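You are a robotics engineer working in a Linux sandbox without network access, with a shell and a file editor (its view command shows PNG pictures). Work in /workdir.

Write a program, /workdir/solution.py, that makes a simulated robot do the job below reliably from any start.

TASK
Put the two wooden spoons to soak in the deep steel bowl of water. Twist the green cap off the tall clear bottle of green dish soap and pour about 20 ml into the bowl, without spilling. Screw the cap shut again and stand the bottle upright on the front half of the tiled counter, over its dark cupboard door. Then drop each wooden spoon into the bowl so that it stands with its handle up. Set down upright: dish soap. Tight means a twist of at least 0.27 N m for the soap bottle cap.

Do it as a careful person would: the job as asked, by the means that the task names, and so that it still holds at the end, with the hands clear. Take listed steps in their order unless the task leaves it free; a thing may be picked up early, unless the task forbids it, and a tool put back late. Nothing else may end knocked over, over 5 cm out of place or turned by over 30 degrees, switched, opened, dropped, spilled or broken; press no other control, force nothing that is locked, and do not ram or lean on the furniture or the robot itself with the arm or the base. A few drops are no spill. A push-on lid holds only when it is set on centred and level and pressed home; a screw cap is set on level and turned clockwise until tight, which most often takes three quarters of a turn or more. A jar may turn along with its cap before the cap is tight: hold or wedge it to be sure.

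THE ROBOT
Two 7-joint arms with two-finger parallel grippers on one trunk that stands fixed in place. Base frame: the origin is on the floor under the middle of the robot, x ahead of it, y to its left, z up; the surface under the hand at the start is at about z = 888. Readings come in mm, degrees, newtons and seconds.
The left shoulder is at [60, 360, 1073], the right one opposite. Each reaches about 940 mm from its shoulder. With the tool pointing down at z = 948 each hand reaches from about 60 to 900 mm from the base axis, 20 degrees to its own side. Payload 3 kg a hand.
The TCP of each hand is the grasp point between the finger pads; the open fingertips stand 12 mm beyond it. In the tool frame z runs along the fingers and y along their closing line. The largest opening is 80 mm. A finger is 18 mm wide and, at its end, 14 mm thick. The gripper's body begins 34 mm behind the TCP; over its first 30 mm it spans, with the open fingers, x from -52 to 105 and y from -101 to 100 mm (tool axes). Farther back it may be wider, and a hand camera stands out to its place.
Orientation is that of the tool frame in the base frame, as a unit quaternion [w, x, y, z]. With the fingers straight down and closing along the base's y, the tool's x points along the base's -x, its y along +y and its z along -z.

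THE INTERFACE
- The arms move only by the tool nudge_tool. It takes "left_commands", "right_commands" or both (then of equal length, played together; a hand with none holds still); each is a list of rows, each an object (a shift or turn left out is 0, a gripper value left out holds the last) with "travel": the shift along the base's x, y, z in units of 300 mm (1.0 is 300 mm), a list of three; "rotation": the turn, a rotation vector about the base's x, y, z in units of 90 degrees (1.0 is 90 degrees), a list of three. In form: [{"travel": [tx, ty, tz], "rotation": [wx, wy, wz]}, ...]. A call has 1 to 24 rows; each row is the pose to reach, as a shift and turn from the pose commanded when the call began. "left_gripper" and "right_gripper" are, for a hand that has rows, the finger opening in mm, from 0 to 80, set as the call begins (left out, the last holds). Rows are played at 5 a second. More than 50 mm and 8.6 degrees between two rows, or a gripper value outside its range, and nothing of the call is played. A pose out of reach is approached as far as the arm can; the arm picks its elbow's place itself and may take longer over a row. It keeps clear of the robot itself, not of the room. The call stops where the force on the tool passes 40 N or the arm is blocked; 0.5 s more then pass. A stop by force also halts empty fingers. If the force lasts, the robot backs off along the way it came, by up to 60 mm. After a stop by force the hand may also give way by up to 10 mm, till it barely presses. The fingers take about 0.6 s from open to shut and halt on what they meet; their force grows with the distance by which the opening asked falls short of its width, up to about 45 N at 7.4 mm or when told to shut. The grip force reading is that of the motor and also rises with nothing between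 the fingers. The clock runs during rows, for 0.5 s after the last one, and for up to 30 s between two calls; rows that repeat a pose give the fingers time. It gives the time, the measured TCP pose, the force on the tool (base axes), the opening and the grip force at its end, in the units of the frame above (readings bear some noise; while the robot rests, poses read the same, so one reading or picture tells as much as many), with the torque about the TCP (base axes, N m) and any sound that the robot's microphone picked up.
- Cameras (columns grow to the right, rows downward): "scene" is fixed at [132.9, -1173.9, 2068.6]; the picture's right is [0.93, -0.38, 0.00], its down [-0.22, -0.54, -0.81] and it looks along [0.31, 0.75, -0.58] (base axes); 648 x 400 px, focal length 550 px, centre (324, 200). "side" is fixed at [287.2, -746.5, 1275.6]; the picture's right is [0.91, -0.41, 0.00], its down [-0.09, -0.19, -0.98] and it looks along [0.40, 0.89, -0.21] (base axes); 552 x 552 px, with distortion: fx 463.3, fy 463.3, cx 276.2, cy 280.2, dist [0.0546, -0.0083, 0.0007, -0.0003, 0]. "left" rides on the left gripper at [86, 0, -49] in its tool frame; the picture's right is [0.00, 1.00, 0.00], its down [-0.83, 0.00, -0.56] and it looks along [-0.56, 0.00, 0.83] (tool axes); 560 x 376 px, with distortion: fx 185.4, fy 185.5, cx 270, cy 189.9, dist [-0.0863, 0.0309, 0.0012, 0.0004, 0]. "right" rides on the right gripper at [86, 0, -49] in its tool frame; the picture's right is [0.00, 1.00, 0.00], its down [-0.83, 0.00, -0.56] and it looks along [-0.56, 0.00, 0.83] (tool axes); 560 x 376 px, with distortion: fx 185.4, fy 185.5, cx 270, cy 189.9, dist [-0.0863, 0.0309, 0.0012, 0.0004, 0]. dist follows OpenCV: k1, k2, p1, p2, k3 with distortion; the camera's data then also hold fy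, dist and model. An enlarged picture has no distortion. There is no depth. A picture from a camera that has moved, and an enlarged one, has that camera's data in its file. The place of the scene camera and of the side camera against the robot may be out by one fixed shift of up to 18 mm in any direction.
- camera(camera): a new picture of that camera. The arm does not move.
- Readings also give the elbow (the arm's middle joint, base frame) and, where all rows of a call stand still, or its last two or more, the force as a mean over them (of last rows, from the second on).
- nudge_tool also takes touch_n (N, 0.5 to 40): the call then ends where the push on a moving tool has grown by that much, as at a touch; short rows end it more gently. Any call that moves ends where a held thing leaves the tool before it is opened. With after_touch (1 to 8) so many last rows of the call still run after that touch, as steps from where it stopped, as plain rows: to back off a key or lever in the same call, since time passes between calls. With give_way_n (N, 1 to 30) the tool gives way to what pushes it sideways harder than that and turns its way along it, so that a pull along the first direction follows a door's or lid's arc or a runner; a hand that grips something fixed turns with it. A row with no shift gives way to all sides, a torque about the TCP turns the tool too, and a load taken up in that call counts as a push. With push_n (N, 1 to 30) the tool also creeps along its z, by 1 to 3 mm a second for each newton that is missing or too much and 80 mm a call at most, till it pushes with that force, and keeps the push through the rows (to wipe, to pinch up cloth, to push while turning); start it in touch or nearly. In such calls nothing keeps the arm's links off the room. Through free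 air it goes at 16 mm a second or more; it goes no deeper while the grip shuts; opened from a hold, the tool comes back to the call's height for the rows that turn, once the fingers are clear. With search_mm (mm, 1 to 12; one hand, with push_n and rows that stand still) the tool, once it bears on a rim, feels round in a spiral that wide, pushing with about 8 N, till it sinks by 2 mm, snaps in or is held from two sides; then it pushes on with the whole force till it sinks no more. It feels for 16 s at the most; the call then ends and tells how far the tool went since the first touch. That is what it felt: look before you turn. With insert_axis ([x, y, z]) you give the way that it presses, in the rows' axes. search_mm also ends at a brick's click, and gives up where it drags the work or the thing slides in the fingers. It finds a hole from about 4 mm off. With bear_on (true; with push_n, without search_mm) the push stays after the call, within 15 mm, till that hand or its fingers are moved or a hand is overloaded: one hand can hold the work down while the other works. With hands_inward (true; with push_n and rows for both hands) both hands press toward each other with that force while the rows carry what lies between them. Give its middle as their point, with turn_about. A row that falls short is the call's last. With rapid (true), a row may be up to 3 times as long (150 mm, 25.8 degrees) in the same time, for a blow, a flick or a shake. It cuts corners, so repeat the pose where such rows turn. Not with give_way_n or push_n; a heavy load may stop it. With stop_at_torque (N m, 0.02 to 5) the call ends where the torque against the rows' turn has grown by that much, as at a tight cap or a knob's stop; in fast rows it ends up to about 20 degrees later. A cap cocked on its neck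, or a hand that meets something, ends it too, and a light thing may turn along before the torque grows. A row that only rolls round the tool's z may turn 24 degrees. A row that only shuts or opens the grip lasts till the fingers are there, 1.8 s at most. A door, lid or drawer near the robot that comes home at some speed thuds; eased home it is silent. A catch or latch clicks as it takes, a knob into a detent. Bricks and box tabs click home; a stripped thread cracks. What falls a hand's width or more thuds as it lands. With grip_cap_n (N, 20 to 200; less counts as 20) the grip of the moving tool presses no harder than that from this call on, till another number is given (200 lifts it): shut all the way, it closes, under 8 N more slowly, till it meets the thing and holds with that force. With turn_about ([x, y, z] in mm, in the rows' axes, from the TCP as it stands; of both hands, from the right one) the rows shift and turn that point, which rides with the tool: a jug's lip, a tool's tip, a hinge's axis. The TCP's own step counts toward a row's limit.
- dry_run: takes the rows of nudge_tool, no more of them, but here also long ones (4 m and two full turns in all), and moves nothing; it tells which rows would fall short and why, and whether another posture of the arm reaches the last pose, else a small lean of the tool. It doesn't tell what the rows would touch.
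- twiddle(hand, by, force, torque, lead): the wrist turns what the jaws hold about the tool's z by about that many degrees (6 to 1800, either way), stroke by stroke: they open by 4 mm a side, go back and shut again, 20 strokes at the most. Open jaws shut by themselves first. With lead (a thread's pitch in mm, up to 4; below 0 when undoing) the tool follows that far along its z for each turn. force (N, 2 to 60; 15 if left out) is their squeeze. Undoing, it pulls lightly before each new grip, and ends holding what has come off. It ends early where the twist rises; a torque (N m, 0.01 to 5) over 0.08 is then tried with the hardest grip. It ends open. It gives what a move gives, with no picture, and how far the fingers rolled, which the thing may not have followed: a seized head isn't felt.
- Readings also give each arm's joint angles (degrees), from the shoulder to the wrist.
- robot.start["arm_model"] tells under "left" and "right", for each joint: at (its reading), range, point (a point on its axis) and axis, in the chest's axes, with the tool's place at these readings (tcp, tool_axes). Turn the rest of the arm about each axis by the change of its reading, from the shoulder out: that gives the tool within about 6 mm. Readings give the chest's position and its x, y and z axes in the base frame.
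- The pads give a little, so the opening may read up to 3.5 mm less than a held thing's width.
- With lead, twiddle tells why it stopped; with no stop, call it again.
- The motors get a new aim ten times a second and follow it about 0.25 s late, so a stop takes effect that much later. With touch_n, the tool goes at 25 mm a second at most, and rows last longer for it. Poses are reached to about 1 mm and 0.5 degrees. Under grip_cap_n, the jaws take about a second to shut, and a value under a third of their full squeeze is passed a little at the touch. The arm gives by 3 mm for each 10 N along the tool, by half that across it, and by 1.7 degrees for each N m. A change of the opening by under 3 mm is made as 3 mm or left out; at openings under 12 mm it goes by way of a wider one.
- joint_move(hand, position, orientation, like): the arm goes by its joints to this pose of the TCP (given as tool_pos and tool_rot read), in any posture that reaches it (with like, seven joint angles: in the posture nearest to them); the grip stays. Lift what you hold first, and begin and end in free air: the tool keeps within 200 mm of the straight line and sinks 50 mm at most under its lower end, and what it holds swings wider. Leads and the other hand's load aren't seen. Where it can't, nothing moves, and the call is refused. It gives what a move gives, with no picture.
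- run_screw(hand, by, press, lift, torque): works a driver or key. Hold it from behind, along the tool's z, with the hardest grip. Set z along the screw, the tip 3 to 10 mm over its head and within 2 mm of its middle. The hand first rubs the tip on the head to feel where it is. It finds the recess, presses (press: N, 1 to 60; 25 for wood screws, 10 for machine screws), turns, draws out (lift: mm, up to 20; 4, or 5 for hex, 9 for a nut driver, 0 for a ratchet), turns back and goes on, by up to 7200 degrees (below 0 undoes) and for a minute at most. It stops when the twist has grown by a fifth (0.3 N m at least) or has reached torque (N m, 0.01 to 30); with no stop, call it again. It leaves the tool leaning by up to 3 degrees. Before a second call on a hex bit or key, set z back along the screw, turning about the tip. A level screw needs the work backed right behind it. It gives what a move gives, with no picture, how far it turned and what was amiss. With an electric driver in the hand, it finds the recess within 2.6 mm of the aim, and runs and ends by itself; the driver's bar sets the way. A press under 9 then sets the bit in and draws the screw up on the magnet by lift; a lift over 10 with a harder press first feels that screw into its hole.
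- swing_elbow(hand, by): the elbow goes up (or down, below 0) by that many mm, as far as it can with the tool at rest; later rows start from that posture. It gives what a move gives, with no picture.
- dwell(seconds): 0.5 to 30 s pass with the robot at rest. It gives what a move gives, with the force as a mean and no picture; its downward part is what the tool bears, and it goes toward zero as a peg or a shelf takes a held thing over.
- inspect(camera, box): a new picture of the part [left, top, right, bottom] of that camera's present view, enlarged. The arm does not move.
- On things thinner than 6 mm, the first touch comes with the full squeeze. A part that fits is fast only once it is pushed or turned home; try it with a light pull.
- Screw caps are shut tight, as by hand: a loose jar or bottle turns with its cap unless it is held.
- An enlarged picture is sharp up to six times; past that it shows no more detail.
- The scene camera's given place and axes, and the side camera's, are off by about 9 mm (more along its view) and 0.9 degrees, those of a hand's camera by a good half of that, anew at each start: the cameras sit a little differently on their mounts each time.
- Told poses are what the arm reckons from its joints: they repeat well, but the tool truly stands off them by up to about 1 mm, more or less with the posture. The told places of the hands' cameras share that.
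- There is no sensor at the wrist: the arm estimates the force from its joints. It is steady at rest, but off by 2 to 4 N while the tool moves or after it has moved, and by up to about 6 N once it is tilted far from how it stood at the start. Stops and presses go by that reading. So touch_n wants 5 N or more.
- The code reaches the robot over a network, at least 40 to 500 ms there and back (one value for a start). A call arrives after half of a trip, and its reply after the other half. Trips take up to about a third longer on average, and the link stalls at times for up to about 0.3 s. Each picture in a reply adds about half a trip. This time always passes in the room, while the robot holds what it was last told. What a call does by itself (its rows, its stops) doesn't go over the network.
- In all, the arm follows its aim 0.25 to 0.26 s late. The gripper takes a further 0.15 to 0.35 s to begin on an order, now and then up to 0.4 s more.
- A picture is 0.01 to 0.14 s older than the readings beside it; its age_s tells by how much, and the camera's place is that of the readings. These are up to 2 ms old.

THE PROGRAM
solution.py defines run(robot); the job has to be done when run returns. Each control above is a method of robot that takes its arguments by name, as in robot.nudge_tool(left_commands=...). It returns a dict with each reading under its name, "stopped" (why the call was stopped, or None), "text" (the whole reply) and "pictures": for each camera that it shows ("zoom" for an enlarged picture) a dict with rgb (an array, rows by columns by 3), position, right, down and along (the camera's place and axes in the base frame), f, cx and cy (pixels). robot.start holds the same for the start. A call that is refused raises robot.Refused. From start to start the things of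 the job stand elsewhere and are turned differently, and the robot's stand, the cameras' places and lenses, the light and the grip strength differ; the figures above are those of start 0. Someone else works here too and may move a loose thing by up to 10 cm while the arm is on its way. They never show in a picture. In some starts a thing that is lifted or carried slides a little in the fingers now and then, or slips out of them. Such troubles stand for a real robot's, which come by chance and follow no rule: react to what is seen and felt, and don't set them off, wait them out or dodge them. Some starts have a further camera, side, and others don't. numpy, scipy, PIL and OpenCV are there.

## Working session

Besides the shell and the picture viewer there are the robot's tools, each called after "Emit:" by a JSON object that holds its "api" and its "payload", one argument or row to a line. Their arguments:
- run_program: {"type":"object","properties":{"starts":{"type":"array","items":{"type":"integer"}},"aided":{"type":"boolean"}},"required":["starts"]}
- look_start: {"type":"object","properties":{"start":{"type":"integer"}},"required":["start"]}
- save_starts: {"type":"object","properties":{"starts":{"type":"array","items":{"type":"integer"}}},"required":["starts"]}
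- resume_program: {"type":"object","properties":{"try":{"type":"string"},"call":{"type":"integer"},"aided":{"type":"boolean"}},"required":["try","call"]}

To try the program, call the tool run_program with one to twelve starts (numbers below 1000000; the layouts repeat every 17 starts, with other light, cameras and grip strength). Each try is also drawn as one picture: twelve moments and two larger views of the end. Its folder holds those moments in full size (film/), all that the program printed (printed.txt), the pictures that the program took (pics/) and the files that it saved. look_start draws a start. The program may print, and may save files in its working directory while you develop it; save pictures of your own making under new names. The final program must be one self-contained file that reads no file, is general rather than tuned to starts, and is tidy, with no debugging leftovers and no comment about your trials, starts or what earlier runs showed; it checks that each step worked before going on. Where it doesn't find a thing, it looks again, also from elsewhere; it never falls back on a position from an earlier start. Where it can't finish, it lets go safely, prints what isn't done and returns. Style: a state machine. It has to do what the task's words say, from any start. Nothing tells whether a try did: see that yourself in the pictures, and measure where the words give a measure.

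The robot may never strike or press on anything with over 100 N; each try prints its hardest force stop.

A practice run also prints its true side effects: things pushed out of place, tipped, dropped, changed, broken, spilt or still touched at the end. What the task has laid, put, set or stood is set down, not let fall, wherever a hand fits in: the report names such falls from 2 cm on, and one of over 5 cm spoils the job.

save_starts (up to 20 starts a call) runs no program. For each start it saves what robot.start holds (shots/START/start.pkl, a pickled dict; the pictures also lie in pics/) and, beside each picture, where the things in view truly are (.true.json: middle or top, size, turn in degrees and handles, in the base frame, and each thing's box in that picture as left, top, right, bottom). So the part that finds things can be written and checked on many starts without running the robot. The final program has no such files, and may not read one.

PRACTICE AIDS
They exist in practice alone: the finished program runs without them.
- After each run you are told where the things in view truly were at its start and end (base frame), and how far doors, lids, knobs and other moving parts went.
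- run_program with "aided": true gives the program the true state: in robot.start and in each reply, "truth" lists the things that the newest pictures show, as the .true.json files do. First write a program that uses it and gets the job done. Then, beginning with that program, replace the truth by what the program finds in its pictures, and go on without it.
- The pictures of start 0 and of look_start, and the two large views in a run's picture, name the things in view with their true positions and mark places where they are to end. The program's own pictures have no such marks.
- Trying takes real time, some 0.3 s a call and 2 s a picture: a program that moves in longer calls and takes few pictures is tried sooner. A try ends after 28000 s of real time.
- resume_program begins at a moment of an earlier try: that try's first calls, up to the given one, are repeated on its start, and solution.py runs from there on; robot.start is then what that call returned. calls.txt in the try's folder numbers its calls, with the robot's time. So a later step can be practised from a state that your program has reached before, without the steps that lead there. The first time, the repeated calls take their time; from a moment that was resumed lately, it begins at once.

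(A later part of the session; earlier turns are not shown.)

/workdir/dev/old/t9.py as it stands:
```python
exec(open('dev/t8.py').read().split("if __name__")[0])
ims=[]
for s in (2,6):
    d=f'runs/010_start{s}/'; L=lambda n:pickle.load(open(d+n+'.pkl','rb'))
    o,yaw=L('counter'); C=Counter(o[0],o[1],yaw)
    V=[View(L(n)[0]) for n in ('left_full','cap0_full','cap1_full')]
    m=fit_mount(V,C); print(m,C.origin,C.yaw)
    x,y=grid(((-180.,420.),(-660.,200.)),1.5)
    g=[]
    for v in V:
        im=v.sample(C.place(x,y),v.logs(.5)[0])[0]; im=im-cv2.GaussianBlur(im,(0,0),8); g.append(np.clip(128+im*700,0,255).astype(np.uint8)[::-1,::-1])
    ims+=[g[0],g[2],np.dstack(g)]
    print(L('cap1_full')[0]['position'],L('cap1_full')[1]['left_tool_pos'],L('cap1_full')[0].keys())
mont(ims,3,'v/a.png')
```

View /workdir/v/st.png

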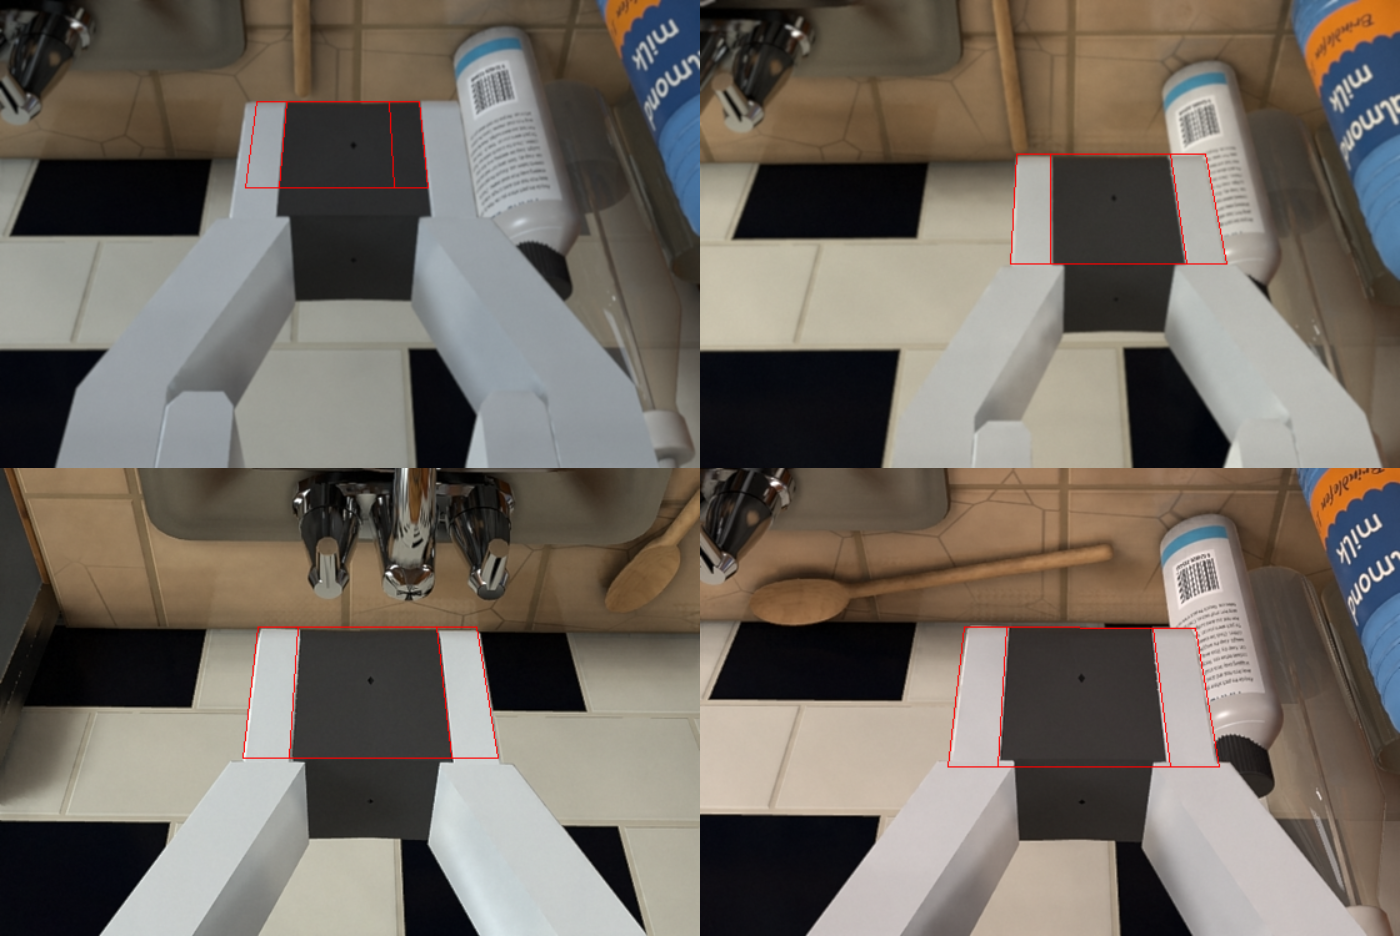

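```bash
cd /workdir && wc -l dev/[a-z]_*.py && cat dev/a_base.py dev/b_rig.py
```

```text
   95 dev/a_base.py
   67 dev/b_rig.py
  109 dev/c_view.py
   57 dev/d_room.py
  123 dev/e_spoons.py
  232 dev/f_things.py
  194 dev/g_plan.py
  115 dev/h_ways.py
  172 dev/i_ways.py
  533 dev/j_job.py
 1697 total
import cv2
import numpy as np
from scipy import ndimage, optimize, spatial
from scipy.spatial.transform import Rotation

# Lengths are in mm, angles in degrees, volumes in ml; places are in the base frame.
# A pose is [x, y, z, yaw, lean]: fingers down and the camera facing yaw, swung toward yaw by lean.
UP = np.array([0.0, 0.0, 1.0])
HANDS = ("left", "right")
CAMERA_AT = np.array([86.0, 0.0, -49.0])    # a hand camera's place in its tool frame


class Trouble(Exception):
    """A step did not work."""


# ---------------------------------------------------------------- geometry

def turn(vector):
    return Rotation.from_rotvec(np.radians(vector)).as_matrix()


def turn_of(matrix):
    return np.degrees(Rotation.from_matrix(matrix).as_rotvec())


def vector(*parts):
    return np.stack(np.broadcast_arrays(*parts), -1).astype(float)


def heading(azimuth):
    return vector(np.cos(np.radians(azimuth)), np.sin(np.radians(azimuth)), 0)


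def azimuth_of(way):
    return np.degrees(np.arctan2(way[..., 1], way[..., 0]))


def wrap(angle, period=360.0):
    return (angle + period / 2) % period - period / 2


def norm(way):
    return np.linalg.norm(way, axis=-1)


def at_height(point, z):
    return vector(point[..., 0], point[..., 1], z)


def pose_at(point, yaw=0.0, lean=0.0):
    return vector(*np.moveaxis(np.asarray(point), -1, 0), yaw, lean)


def moved(pose, shift):
    return pose_at(pose[..., :3] + shift, pose[..., 3], pose[..., 4])


def axes_of(pose):
    """The tool's x, y and z axes, as the columns of a matrix."""
    ahead, lean = heading(pose[..., 3]), np.radians(pose[..., 4:])
    return np.stack([-np.cos(lean) * ahead - np.sin(lean) * UP, np.cross(UP, ahead),
                     np.sin(lean) * ahead - np.cos(lean) * UP], -1)


def carrying(point, target, yaw, lean):
    """The pose that brings a point of the tool frame to the target."""
    pose = pose_at(target, yaw, lean)
    return moved(pose, -(axes_of(pose) @ np.asarray(point, float)[..., None])[..., 0])


def between(a, b, step, swing):
    """Poses along the straight way from pose a (left out) to pose b."""
    change = b - a
    count = np.max(np.maximum(norm(change[..., :3]) / step, norm(change[..., 3:]) / swing))
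    return [a + change * share for share in np.linspace(0, 1, max(int(np.ceil(count)), 1) + 1)[1:]]


def choices(*options):
    """Every combination of the options, as one flat array for each."""
    return [values.ravel() for values in np.meshgrid(*options, indexing="ij")]


def grid(rectangle, cell):
    return np.meshgrid(*(np.arange(low, high, cell) for low, high in rectangle), indexing="ij")


def corners(centre, reach):
    return centre + vector(*choices((-1, 1), (-1, 1), (-1, 1))) * reach


def polish(cost, guess, steps):
    """The nearest minimum of cost."""
    simplex = np.array(guess) + np.eye(len(guess) + 1, len(guess)) * steps
    return optimize.minimize(cost, guess, method="Nelder-Mead", options={"initial_simplex": simplex, "xatol": 0.02})


# ---------------------------------------------------------------- the robot

class Rig:
    """The robot's controls in terms of poses."""

    def __init__(self, robot):
        self.robot, self.now = robot, robot.start
        self.yaw = dict.fromkeys(HANDS, 0.0)

    def call(self, name, **args):
        reply = getattr(self.robot, name)(**args)
        if "left_tool_pos" in reply:
            self.now = reply
        return reply

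    def tool(self, hand):
        w, x, y, z = self.now[hand + "_tool_rot"]
        return np.array(self.now[hand + "_tool_pos"], float), Rotation.from_quat([x, y, z, w]).as_matrix()

    def pose(self, hand):
        point, axes = self.tool(hand)
        yaw = self.yaw[hand] + wrap(azimuth_of(axes[:, 1]) - 90 - self.yaw[hand])
        return pose_at(point, yaw, np.degrees(np.arctan2(axes[:, 2] @ heading(yaw), -axes[2, 2])))

    def joints(self, hand):
        return np.array(self.now[hand + "_joint angles"], float)

    def width(self, hand):
        return self.now[hand + "_grip_width"]

    def move(self, hand, *poses, step=40.0, swing=8.0, **options):
        """Go through the poses in straight lines. Returns why the hand stopped early, or None."""
        poses = [self.pose(hand), *poses]
        way = [pose for a, b in zip(poses, poses[1:]) for pose in between(a, b, step, swing)] + poses[-1:]
        while way:
            point, axes = self.tool(hand)
            part, way = way[:20], way[20:]
            rows = [{"travel": ((pose[:3] - point) / 300).tolist(),
                     "rotation": (turn_of(axes_of(pose) @ axes.T) / 90).tolist()} for pose in part]
            stopped = self.call("nudge_tool", **{hand + "_commands": rows}, **options)["stopped"]
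            self.yaw[hand] = part[-1][3]
            if stopped:
                return stopped
        return None

    def reach(self, hand, *poses, **options):
        """A move that has to arrive."""
        stopped = self.move(hand, *poses, **options)
        if stopped or norm(self.pose(hand)[:3] - poses[-1][:3]) > 8:
            raise Trouble(f"the {hand} hand did not arrive ({stopped or 'out of reach'})")

    def shift(self, hand, by, **options):
        return self.move(hand, moved(self.pose(hand), by), **options)

    def grip(self, hand, width):
        """Set the opening; fingers that catch on what is under them are raised a little. Returns the opening."""
        for _ in range(4):
            rows = [{"travel": [0, 0, 0]}] * 3
            if not self.call("nudge_tool", **{hand + "_commands": rows, hand + "_gripper": float(width)})["stopped"]:
                break
            self.shift(hand, 1.2 * UP)
        return self.width(hand)

    def wait(self, seconds):
        self.call("dwell", seconds=float(seconds))
```

```bash
cd /workdir && cat dev/c_view.py; diff /tmp/c_old.py dev/c_view.py; cat dev/t9.py
```

```text
# ---------------------------------------------------------------- pictures

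class View:
    """A picture with its camera model."""

    def __init__(self, picture, shift=0.0, tiles=np.zeros(3)):
        self.rgb, self.tiles = np.asarray(picture["rgb"]), tiles
        self.size = np.array(self.rgb.shape[1::-1])
        self.eye = np.array(picture["position"], float) + shift
        self.axes = np.array([picture["right"], picture["down"], picture["along"]], float)
        self.lens = np.array([[picture["f"], 0, picture["cx"]],
                              [0, picture.get("fy", picture["f"]), picture["cy"]], [0, 0, 1]], float)
        self.dist = np.array(picture.get("dist", np.zeros(5)), float)

    def project(self, points):
        local = (np.asarray(points, float) - self.eye) @ self.axes.T
        flat = np.clip(local[..., :2] / np.maximum(local[..., 2:], 1e-3), -6, 6)
        x, y = flat[..., 0], flat[..., 1]
        k1, k2, p1, p2, k3 = self.dist
        r2 = x * x + y * y
        gain = 1 + r2 * (k1 + r2 * (k2 + r2 * k3))
        bent = np.stack([x * gain + 2 * p1 * x * y + p2 * (r2 + 2 * x * x),
                         y * gain + 2 * p2 * x * y + p1 * (r2 + 2 * y * y)], -1)
        return bent * self.lens.diagonal()[:2] + self.lens[:2, 2]

    def sample(self, points, image):
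        """The image at a grid of points, and which of them the picture holds."""
        pixels = self.project(points).astype(np.float32)
        seen = ((pixels >= 0) & (pixels <= self.size - 1)).all(-1)
        return cv2.remap(image.astype(np.float32), pixels[..., 0], pixels[..., 1], cv2.INTER_LINEAR,
                         borderMode=cv2.BORDER_REPLICATE), seen

    def colours(self):
        """Logarithms of the red, green and blue values, counted from those of the tiles."""
        return np.log(cv2.GaussianBlur(self.rgb.astype(np.float32), (0, 0), 0.8) + 5) - self.tiles


class Eyes:
    """The two hand cameras, with their true mounts and the tiles' colour in each."""

    def __init__(self, rig):
        self.rig = rig
        self.mount = {hand: np.zeros(3) for hand in HANDS}
        self.tiles = {hand: np.zeros(3) for hand in HANDS}
        self.lens = {hand: View(rig.now["pictures"][hand]) for hand in HANDS}
        self.facing = {hand: self.lens[hand].axes @ rig.tool(hand)[1] for hand in HANDS}

    def view(self, hand, picture):
        return View(picture, self.rig.tool(hand)[1] @ self.mount[hand], self.tiles[hand])

    def whole(self, hand):
        return self.view(hand, self.rig.call("camera", camera=hand)["pictures"][hand])

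    def zoom(self, hand, points):
        """An enlarged picture that holds the points."""
        lens, (point, axes) = self.lens[hand], self.rig.tool(hand)
        lens.eye, lens.axes = point + axes @ (CAMERA_AT + self.mount[hand]), self.facing[hand] @ axes.T
        pixels = lens.project(points)
        low = np.clip(pixels.min(0), 0, lens.size - 20)
        high = np.clip(pixels.max(0), low + 20, lens.size)
        box = [int(edge) for edge in (*low, *high)]
        return self.view(hand, self.rig.call("inspect", camera=hand, box=box)["pictures"]["zoom"])

    def calibrate(self, hand):
        """Find the camera's mount by a look at the fingers. Returns whether that worked."""
        self.mount[hand] = np.zeros(3)
        point, axes = self.rig.tool(hand)
        box = point + corners(np.array([9, 0, 4]), [0, 30, 28]) @ axes.T
        self.rig.grip(hand, 0)
        self.rig.wait(0.5)
        shut = self.zoom(hand, box)
        self.rig.grip(hand, 80)
        self.rig.wait(0.5)
        self.mount[hand], match = find_mount(shut, self.zoom(hand, box), (point, axes))
        return match > 0.45


def find_mount(shut, opened, tool):
    """How far a hand camera sits from its told place (tool axes), by the outline of the shut fingers."""
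    face, tip, pad, back, length, cell = 9.0, 12.0, 8.1, 12.8, 15.2, 0.2
    z, y = grid(((-30, 36), (-34, 34)), cell)
    plane = tool[0] + vector(face, y, z) @ tool[1].T
    images = [cv2.GaussianBlur(view.sample(plane, view.colours()[..., 1])[0], (0, 0), 1.5) for view in (shut, opened)]
    slopes = [np.gradient(image) for image in images]
    across, ends, sides = (np.tanh(slope / 0.1) for slope in (
        slopes[0][1], abs(slopes[0][0]) - abs(slopes[1][0]), abs(slopes[0][1]) - abs(slopes[1][1])))
    changed = np.tanh((images[0] - images[1]) ** 2 / 0.1)
    best = (-np.inf,)
    for scale in np.arange(0.78, 1.3, 0.005):
        dz, dy = (axis / scale for axis in grid(((-22, 6), (-18, 18)), cell))
        beside = (dz < -1) & (dz > 1 - length)

        def line(offset):
            return np.maximum(0, 1 - abs(offset) * scale / cell)

        marks = ((across, line(abs(dy) - pad) * np.sign(dy) * beside),
                 (sides, line(abs(dy) - back) * beside),
                 (ends, line(dz) * (abs(dy) < back)),
                 (-changed, (dz > 1.5) * (abs(dy) < back)))    # beyond the tips, the background stays in view
        match = sum(cv2.matchTemplate(image, (mark / abs(mark).sum()).astype(np.float32), cv2.TM_CCORR)
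                    for image, mark in marks)
        i, j = np.unravel_index(np.argmax(match), match.shape)
        if match[i, j] > best[0]:
            best = (match[i, j], scale, y[i, j] + 18, z[i, j] + 22)
    match, scale, y_tip, z_tip = best
    seen = np.array([face, y_tip, z_tip]) - CAMERA_AT
    return np.array([face, 0, tip]) - seen / scale - CAMERA_AT, float(match) / 3
85,86c85,86
<     slopes = [np.gradient(cv2.GaussianBlur(view.sample(plane, view.colours()[..., 1])[0], (0, 0), 1.5))
<               for view in (shut, opened)]
---
>     images = [cv2.GaussianBlur(view.sample(plane, view.colours()[..., 1])[0], (0, 0), 1.5) for view in (shut, opened)]
>     slopes = [np.gradient(image) for image in images]
88a89
>     changed = np.tanh((images[0] - images[1]) ** 2 / 0.1)
91c92
<         dz, dy = (axis / scale for axis in grid(((-22, 2), (-18, 18)), cell))
---
>         dz, dy = (axis / scale for axis in grid(((-22, 6), (-18, 18)), cell))
99c100,101
<                  (ends, line(dz) * (abs(dy) < back)))
---
>                  (ends, line(dz) * (abs(dy) < back)),
>                  (-changed, (dz > 1.5) * (abs(dy) < back)))    # beyond the tips, the background stays in view
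exec(open('dev/load.py').read())
s=open('/tmp/c_old.py').read(); exec(s[s.index('def find_mount'):].replace('find_mount','old_mount'))
for d in sorted(sum((glob.glob(f'runs/{p}*') for p in sys.argv[1:]),[])):
    line=d[5:]
    for h in ('right','left'):
        fs=sorted(glob.glob(f'{d}/v0*_{h[0]}_calibrate.pkl'))[:2]
        if len(fs)<2: continue
        a,b=map(RV,fs); tool=poseof(a.now,h)
        (m0,s0),(m1,s1)=old_mount(a,b,tool),find_mount(a,b,tool)
        line+=f' | {m1} {s1:.2f}'+(f' OLD {m0} {s0:.2f}' if norm(m0-m1)>0.9 else '')
    fs=sorted(glob.glob(f'{d}/v0*_l_look_at_cap.pkl'))
    if fs:
        v=RV(fs[0]); T=[t for t in v.now.get('truth',[]) if t['name']=='soap bottle cap']
        if T:
            v.eye=v.eye+poseof(v.now,'left')[1]@(m1-m0); c=at_height(np.array(T[0]['centre']),TOP); f,m=find_cap(v,c,20); line+=f' cap err {(f-c)[:2]} {m:.2f}'
    print(' '.join(line.split()),flush=True)
```

```bash
cd /workdir && cat dev/d_room.py dev/e_spoons.py dev/f_things.py
```

```text
# ---------------------------------------------------------------- the counter

# The counter's frame has its origin on the tiles, mid-way over the cupboard door, x toward the wall.
TOP = 888.0
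TILES = ((-148.0, 415.0), (-645.0, 180.0))
SINK = ((-43.0, 301.0), (-553.0, -172.0))


def inside(x, y, rectangle, margin=0.0):
    (x0, x1), (y0, y1) = rectangle
    return (x > x0 + margin) & (x < x1 - margin) & (y > y0 + margin) & (y < y1 - margin)


class Counter:
    def __init__(self, x, y, yaw):
        self.origin, self.yaw, self.axes = np.array([x, y, TOP]), float(yaw), turn([0, 0, yaw])

    def place(self, x, y, height=0.0):
        return self.origin + vector(x, y, height) @ self.axes.T

    def local(self, points):
        return (np.asarray(points, float) - self.origin) @ self.axes


def warmth(view):
    """High on the beige tiles, low on steel, wall and floor."""
    rgb = cv2.GaussianBlur(view.rgb.astype(np.float32), (0, 0), 1.0)
    return rgb[..., 0] - rgb[..., 2]


def find_counter(view):
    """Match the pattern of tiles round the sink. Returns the counter and the match, 0 to 1."""
    cell, window, field = 4.0, ((-136.0, 400.0), (-700.0, -60.0)), ((0.0, 1400.0), (-900.0, 600.0))
    wx, wy = grid(window, cell)
    pattern = (inside(wx, wy, TILES) & ~inside(wx, wy, SINK)).astype(np.float32)
    warm, (x, y), best = warmth(view), grid(field, cell), (-1.0,)
    for yaw in range(-24, 25, 3):
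        frame = Counter(0, 0, yaw)
        flat, seen = view.sample(frame.place(x, y), warm)
        match = cv2.matchTemplate(np.where(seen, flat, np.float32(10)), pattern, cv2.TM_CCOEFF_NORMED)
        i, j = np.unravel_index(np.argmax(match), match.shape)
        best = max(best, (match[i, j], *frame.place(x[i, j] - window[0][0], y[i, j] - window[1][0])[:2], yaw))

    def mismatch(pose):
        flat, seen = view.sample(Counter(*pose).place(wx, wy), warm)
        return -np.corrcoef(np.where(seen, flat, 10).ravel(), pattern.ravel())[0, 1]

    fit = polish(mismatch, best[1:], [4, 4, 1])
    return Counter(*fit.x), -fit.fun


def tile_colour(view, counter):
    x, y = grid(TILES, 8.0)
    colour, seen = view.sample(counter.place(x, y), view.colours() + view.tiles)
    return np.median(colour[seen & ~inside(x, y, SINK, -10) & (y < 60) & (x < 300)], 0)


# ---------------------------------------------------------------- finding the spoons

SPOON, HEAD, HEAD_WIDTH, HANDLE = 299.0, 78.0, 48.0, 12.0    # length, head's length, widths
AREA = ((-200.0, 440.0), (-680.0, 215.0))


class Spoon:
    """A spoon by the tip of its head and the direction from its handle to that tip."""

    def __init__(self, tip, way, match=1.0):
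        self.tip, self.way, self.match = tip, way, match

    def at(self, distance):
        return self.tip - np.multiply.outer(distance, self.way)


def wood_map(views, counter, cell):
    """How much deeper in colour than the tiles round it each place of the counter is, 0 to 1, and where that is known."""
    def blur(image, width):
        small = cv2.resize(image.astype(np.float32), None, fx=0.25, fy=0.25, interpolation=cv2.INTER_AREA)
        return cv2.resize(cv2.GaussianBlur(small, (0, 0), width / cell / 4), image.shape[::-1])

    x, y = grid(AREA, cell)
    points, total, weights = counter.place(x, y, 7.0), 0.0, 1e-6
    for view in views:
        colour, seen = view.sample(points, view.colours())
        red, green, blue = np.moveaxis(colour, -1, 0)
        depth = red - blue
        plain = seen & (depth > -0.13) & (depth < 0.4) & (red > -0.8) & (abs(red - green - 0.4 * depth) < 0.07)
        plain &= ~ndimage.binary_dilation((depth > 0.4) & ~inside(x, y, SINK), iterations=int(5 / cell))
        ground = 0.0
        for _ in range(4):
            ground = blur(plain * np.clip(depth, ground - 0.05, ground + 0.04), 25) / (blur(plain, 25) + 0.02)
        reach = np.linalg.norm(points - view.eye, axis=-1)
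        weight = plain * (view.lens[0, 0] * (view.eye[2] - TOP) / reach ** 2) ** 2
        total, weights = total + weight * np.clip((depth - ground) / 0.12, 0, 1), weights + weight
    known = (weights > 1e-3) & inside(x, y, TILES, -15)
    return (total / weights * known).astype(np.float32), known.astype(np.float32)


def spoon_parts(back, across):
    """Which places behind and beside a spoon's tip lie on it, and which lie round it."""
    def body(margin):
        head = np.hypot((back - HEAD / 2) / (HEAD / 2 + margin), across / (HEAD_WIDTH / 2 + margin)) < 1
        return head | ((back > HEAD / 2) & (back < SPOON + margin) & (abs(across) < HANDLE / 2 + margin))

    return body(0), body(13) & ~body(2)


def spoon_patterns(back, across):
    """Weights for head and handle: positive on them, negative round them."""
    on, beside = spoon_parts(back, across)
    return np.array([(on & part) / (on & part).sum() - (beside & part) / (beside & part).sum()
                     for part in (back < HEAD, back >= HEAD)], np.float32)


def find_spoons(views, counter, count):
    """Up to count spoons that lie on the counter, the clearest first."""
    fine, coarse, pad = 1.25, 2.5, 68
    wood, corner = wood_map(views, counter, fine)[0], np.array(AREA)[:, 0]
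    wood *= ~inside(*grid(AREA, fine), SINK, 35)
    back, across = grid(((-15, SPOON + 15), (-40, 40.1)), fine)
    patterns = spoon_patterns(back, across)
    used = patterns.any(0)
    back, across, patterns = back[used], across[used], patterns[:, used]
    dx, dy = grid([(-pad * coarse, pad * coarse + 1)] * 2, coarse)

    def cells(x, y, yaw):
        offsets = np.outer(SPOON / 2 - back, heading(yaw)) + np.outer(across, heading(yaw + 90))
        return ((offsets[:, :2] + [x, y] - corner) / fine).T

    def matches(pose):
        return patterns @ ndimage.map_coordinates(wood, cells(*pose), order=1)

    spoons = []
    for _ in range(count):
        small, best = np.pad(cv2.GaussianBlur(wood, (0, 0), 1.0)[::2, ::2], pad), (-1.0,)
        for yaw in range(0, 360, 3):
            c, s, _ = heading(yaw)
            head, handle = (cv2.matchTemplate(small, pattern, cv2.TM_CCORR)
                            for pattern in spoon_patterns(SPOON / 2 - dx * c - dy * s, dy * c - dx * s))
            match = np.maximum(head, 0) * np.maximum(handle, 0)
            index = np.unravel_index(np.argmax(match), match.shape)
            best = max(best, (match[index], *(corner + np.array(index) * coarse), yaw))
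        pose = polish(lambda pose: -matches(pose).sum(), best[1:], [3, 3, 1.5]).x
        if matches(pose).min() < 0.33:
            break
        way = heading(pose[2] + counter.yaw)
        spoons.append(Spoon(counter.place(*pose[:2], HANDLE / 2) + way * SPOON / 2, way, matches(pose).min()))
        taken = np.zeros(wood.shape, np.uint8)
        taken[tuple(np.clip(cells(*pose).T[patterns.max(0) > 0].round(), 0, np.array(wood.shape) - 1).astype(int).T)] = 1
        wood = wood * (cv2.dilate(taken, np.ones((9, 9))) == 0)
    return spoons


def find_again(view, counter, spoon, back):
    """Fit a spoon near its place to what a close picture shows round a point this far back from its tip.

    It slides along its length only if that point is near the handle's end.
    """
    cell, frame = 1.25, turn([0, 0, azimuth_of(spoon.way)])
    near = norm(counter.place(*grid(AREA, cell)) - spoon.at(back)) < 115
    maps = [image * near for image in wood_map([view], counter, cell)]
    along, across = np.meshgrid(np.arange(-15, SPOON + 15, 3.0), np.arange(-38, 38.1, 2.0))
    on, beside = spoon_parts(along, across)
    offsets, on = vector(back - along, across, 0)[on | beside], on[on | beside]

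    def read(values):
        points = spoon.at(back) + (offsets @ turn([0, 0, values[2]]).T + [*values[:2], 0]) @ frame.T
        cells = (counter.local(points)[:, :2] - np.array(AREA)[:, 0]) / cell
        return (ndimage.map_coordinates(image, cells.T, order=1) for image in maps)

    def mismatch(values):
        wood, known = read(values)
        slide = abs(values[0]) / (2500 if back > 200 else 100)
        return (0.5 * wood[~on].sum() - (wood - 0.4 * known)[on].sum()) / on.sum() + slide

    fit = polish(mismatch, min(zip(*choices(np.arange(-48, 49, 8), np.arange(-16, 17, 4), (-5, 0, 5))), key=mismatch), 2).x
    (wood, known), way = read(fit), heading(azimuth_of(spoon.way) + fit[2])
    match = wood[on].sum() / (known[on].sum() + 10) - wood[~on].sum() / (known[~on].sum() + 10)
    return Spoon(spoon.at(back) + frame @ [*fit[:2], 0] + back * way, way, match)


# ---------------------------------------------------------------- finding the bottle and the bowl

CAP_RADIUS, CAP_LOW, CAP_HIGH = 15.2, 252.5, 267.5    # heights are over the bottle's foot
OVAL = 0.61                                           # the bottle's depth to its width
POOL = np.array([(1.2, 31, 20.8), (8.4, 38.4, 25.4), (25, 37.3, 22.8), (100, 31, 19)])    # the soap's height, half width, half depth
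SOAP_PER_ML = 930.0                                   # cubic mm within that outline for each ml
LABEL = ([-25, -12, 0, 20, 40, 60], [-23.2, -20.2, -19.0, -20.6, -22.8, -24.5])    # its x and z in the tool frame
RIM_RADIUS, BOWL_DEPTH = 97.7, 146.0
RING = heading(np.arange(0, 360, 5))


def greenness(view):
    """Above 0 where a picture is greener than the tiles and not blue, grey or white."""
    red, green, blue = np.moveaxis(view.colours(), -1, 0)
    return green - red - 0.43 * np.maximum(blue - red, -0.1) - np.maximum(blue - red - 0.45, 0)


def best_place(centre, reach, cell, score):
    """The place in a level square round centre that scores highest, and its score."""
    x, y = grid([(-reach, reach + cell / 2)] * 2, cell)
    places = centre + vector(x, y, 0).reshape(-1, 1, 3)
    scores = score(places)
    return places[np.argmax(scores), 0], float(scores.max())


def find_foot(views, centre, reach):
    """Where all the views see green soap just over the counter."""
    images = [np.clip(greenness(view) / 0.1, -1, 1.5) for view in views]
    disc = np.concatenate([RING[::9] * 7, RING[::6] * 17]) + 8 * UP

    def score(places):
        samples = [view.sample(places + disc, image) for view, image in zip(views, images)]
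        return np.prod([np.maximum((green * seen).mean(1), 0) for green, seen in samples], 0) ** (1 / len(views))

    foot, match = best_place(at_height(centre, TOP), reach, 4.0, score)
    return foot if match > 0.4 else None


def find_cap(view, foot, reach):
    """Fit the cap's outline. Returns the point under it at the height of foot, and the match."""
    image = np.clip(greenness(view) / 0.12, 0, 1)
    away = (RING @ (foot - view.eye) > 0)[:, None]
    edge = RING * CAP_RADIUS + UP * np.where(away, CAP_HIGH, CAP_LOW)
    match = 0.0
    for reach, cell, gap in ((reach, 2.0, 3.0), (4.0, 0.25, 0.8)):
        def score(places):
            (inner, seen), (outer, _) = (view.sample(places + edge + RING * side, image) for side in (-gap, gap))
            return ((inner - outer) * seen).mean(1)

        foot, match = best_place(foot, reach, cell, score)
    return foot, match


def find_front(view, foot, yaw):
    """Which end of the bottle's width the cap's flap points to: yaw or its opposite. The label is on the other."""
    far = yaw if heading(yaw) @ (foot - view.eye) > 0 else yaw + 180
    x, y = grid(((21, 26), (-3, 3.1)), 1.0)
    green = view.sample(foot + vector(x, y, CAP_HIGH + 5) @ turn([0, 0, far]).T, greenness(view))[0]
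    return far if (green > 0.06).mean() > 0.4 else far + 180


def oval(yaw):
    return (RING * [1, OVAL, 1]) @ turn([0, 0, yaw]).T


def find_yaw(view, foot):
    """The direction of the bottle's width, by the outline of its soap seen from above."""
    image = np.clip(greenness(view) / 0.07, 0, 1)
    matches = []
    for yaw in range(0, 180, 2):
        ring = oval(yaw)
        heights = np.where(ring @ (foot - view.eye) > 0, 16, 4)[:, None] * UP

        def score(places):
            inner, outer = (view.sample(places + ring * size + heights, image)[0] for size in (35, 43))
            return (inner - outer).mean(1)

        matches.append(best_place(foot, 9.0, 1.5, score)[1])
    weights = np.maximum(matches - 0.9 * np.max(matches), 0) + 1e-9
    return azimuth_of(weights @ heading(np.arange(0, 360, 4))) / 2, max(matches)


class Bowl:
    def __init__(self, centre, tilt):
        self.centre, self.axes = centre, turn([*tilt, 0])
        self.bottom = centre - BOWL_DEPTH * self.axes[:, 2]

    def rim(self, radius=RIM_RADIUS):
        return self.centre + radius * RING @ self.axes.T


def find_bowl(view, counter):
    """Fit a circle to the bowl's rim, a thin bright line in the sink."""
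    middle = counter.place(*np.mean(SINK, 1), 22)
    pixel = norm(view.eye - middle) / view.lens[0, 0]
    size = int(9 / pixel) | 1
    ridge = cv2.morphologyEx(view.colours()[..., 1], cv2.MORPH_TOPHAT, np.ones((size, size)))
    ridge = cv2.GaussianBlur(np.minimum(ridge / 0.4, 1), (0, 0), 1.5 / pixel)

    def score(rims):
        return view.sample(rims, ridge)[0].mean(1)

    best = (0.0,)
    for height in (-10, 0, 10):
        for tilt in ((0, 0), (8, 0), (-8, 0), (0, 8), (0, -8)):
            ring = Bowl(np.zeros(3), tilt).rim()
            centre, match = best_place(middle + height * UP, 70, 3.0, lambda places: score(places + ring))
            best = max(best, (match, *centre, *tilt))
    fit = polish(lambda values: -score(Bowl(values[:3], values[3:]).rim()[None])[0], best[1:], 2)
    return Bowl(fit.x[:3], fit.x[3:]), -fit.fun


def leaning_spoon(bowl, side, offset, aside=0.0):
    """A spoon that leans on the rim at this side of the bowl, its tip offset toward that side and aside."""
    out, across = (heading(azimuth) @ bowl.axes.T for azimuth in (side, side + 90))
    tip = bowl.bottom + np.asarray(offset)[..., None] * out + np.asarray(aside)[..., None] * across
    way = tip - (bowl.centre + (RIM_RADIUS - HANDLE / 2) * out)
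    return Spoon(tip, way / norm(way)[..., None])


def find_standing(view, bowl):
    """Up to two spoons that lean on the rim, by their handles: lines of warmer colour that end as a spoon does."""
    spoons = leaning_spoon(bowl, *choices(np.arange(0, 360, 2), np.arange(-48, 9, 8), np.arange(-40, 41, 5)))
    distances = np.arange(110, SPOON - 5, 6)
    points = spoons.tip[:, None] - distances[:, None] * spoons.way[:, None]
    colours, sight = view.colours(), points - view.eye
    aside = np.cross(sight / norm(sight)[..., None], spoons.way[:, None])
    lengths = 6 * norm(aside)    # as they appear
    aside *= 11 / norm(aside)[..., None]
    on, left, right = (view.sample(points + side * aside, colours[..., 0] - colours[..., 2])[0] for side in (0, 1, -1))
    contrast = np.clip((on - np.maximum(left, right)) / 0.08, 0, 1)
    depth = (bowl.centre - points) @ bowl.axes[:, 2]
    through_rim = points + sight * (depth / (sight @ bowl.axes[:, 2]))[..., None]
    lengths *= (depth <= 0) | (norm(through_rim - bowl.centre) < RIM_RADIUS - 5)
    found = []
    for _ in range(2):
        matches = ((contrast - 0.4) * lengths).sum(1) / 100
        best = np.argmax(matches)
        if matches[best] < 0.3:
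            break
        found.append(Spoon(spoons.tip[best], spoons.way[best], matches[best]))
        normal = np.cross(spoons.tip[best] - view.eye, spoons.way[best])
        contrast *= abs(sight @ normal) / norm(normal) > 8
    return found


def pool_size(height):
    return np.array([np.interp(height, POOL[:, 0], POOL[:, i]) for i in (1, 2)])


def soap_volume(level):
    return float(np.pi * pool_size(np.linspace(POOL[0, 0], level, 100)).prod(0).mean() * (level - POOL[0, 0]) / SOAP_PER_ML)


def find_soap(view, foot, azimuth):
    """Fit the outline of the soap in the standing bottle.

    Returns its volume, how far it lies from foot toward azimuth, and the misfit.
    """
    green = cv2.GaussianBlur(greenness(view), (0, 0), 1.0)
    green -= np.median(green)
    labels, count = ndimage.label(ndimage.binary_opening(green > 0.07, iterations=3))
    if not count:
        return None, None, np.inf
    soap = labels == 1 + np.argmax(np.bincount(labels.ravel())[1:])
    ways = RING[:, :2].T
    seen = (np.argwhere(soap)[:, ::-1] @ ways).max(0)
    pixel = norm(view.eye - foot) / view.lens[0, 0]

    def misfit(values):
        level, ahead, up, size, twist = values
        shape = np.concatenate([RING * [*pool_size(z), 0] + z * UP for z in (POOL[0, 0], min(level, POOL[1, 0]), level)])
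        outline = view.project(foot + size * shape @ turn([0, 0, azimuth + twist]).T + ahead * heading(azimuth) + up * UP)
        return np.r_[((outline @ ways).max(0) - seen) * pixel, 0.1 * twist, 30 * (size - 1)]

    fit = optimize.least_squares(misfit, [15, 0, 0, 1, 0], loss="soft_l1", f_scale=0.3)
    return soap_volume(fit.x[0]), fit.x[1], float(abs(fit.fun).mean())


class Label:
    """Follows the bottle's slips in the fingers by the print on its label, which faces the hand's camera.

    The slide is in the tool's axes; the pivot is the angle by which the bottle tips further than the hand.
    """

    def __init__(self, view, tool):
        self.slide, self.pivot = np.zeros(3), 0.0
        read = self.reader(view, tool)
        self.coarse, self.fine = (read(self.points(cell)) for cell in (0.8, 0.4))

    @staticmethod
    def points(cell, margin=0.0):
        x, y = grid(((-24 - margin, 57 + margin), (-9 - margin / 4, 9 + margin / 4)), cell)
        return vector(x, y, np.interp(x, *LABEL) + y * y / 26)

    @staticmethod
    def reader(view, tool):
        image = view.colours()[..., 0]

        def read(points):
            flat = cv2.GaussianBlur(view.sample(tool[0] + points @ tool[1].T, image)[0], (0, 0), 1.0)
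            flat -= cv2.GaussianBlur(flat, (0, 0), 2.0)
            return flat / np.sqrt(cv2.GaussianBlur(flat * flat, (0, 0), 6.0) + 1e-5)

        return read

    def follow(self, view, tool):
        """Update slide and pivot from a new picture, if it shows the label. Returns the match."""
        read, points, wide = self.reader(view, tool), self.points(0.4), self.points(0.8, 6.4)

        def mismatch(values):
            return -np.corrcoef(read(points @ turn([0, -values[3], 0]).T + values[:3]).ravel(), self.fine.ravel())[0, 1]

        def guesses(along):
            for pivot, depth in zip(*choices(self.pivot + np.arange(-9, 9.1, 0.6), np.arange(-4, 6.1, 0.4))):
                axes, slide = turn([0, -pivot, 0]), self.slide + [along, 0, depth]
                match = cv2.matchTemplate(read(wide @ axes.T + slide), self.coarse, cv2.TM_CCOEFF_NORMED)
                i, j = np.unravel_index(np.argmax(match), match.shape)
                yield match[i, j], *(slide + axes @ [0.8 * i - 6.4, 0.8 * j - 1.6, 0]), pivot

        fit = polish(mismatch, [*self.slide, self.pivot], 0.3)
        if -fit.fun < 0.45 or abs(fit.x[3] - self.pivot) > 0.35 or norm(fit.x[:3] - self.slide) > 1.1:
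            for along in (0, -11, 11, -22, 22):
                fits = [polish(mismatch, guess[1:], 0.3) for guess in sorted(guesses(along))[-4:]]
                fit = min(fit, *fits, key=lambda fit: fit.fun)
                if -fit.fun > 0.45:
                    break
        if -fit.fun > 0.35:
            self.slide, self.pivot = fit.x[:3], fit.x[3]
        return -fit.fun
```

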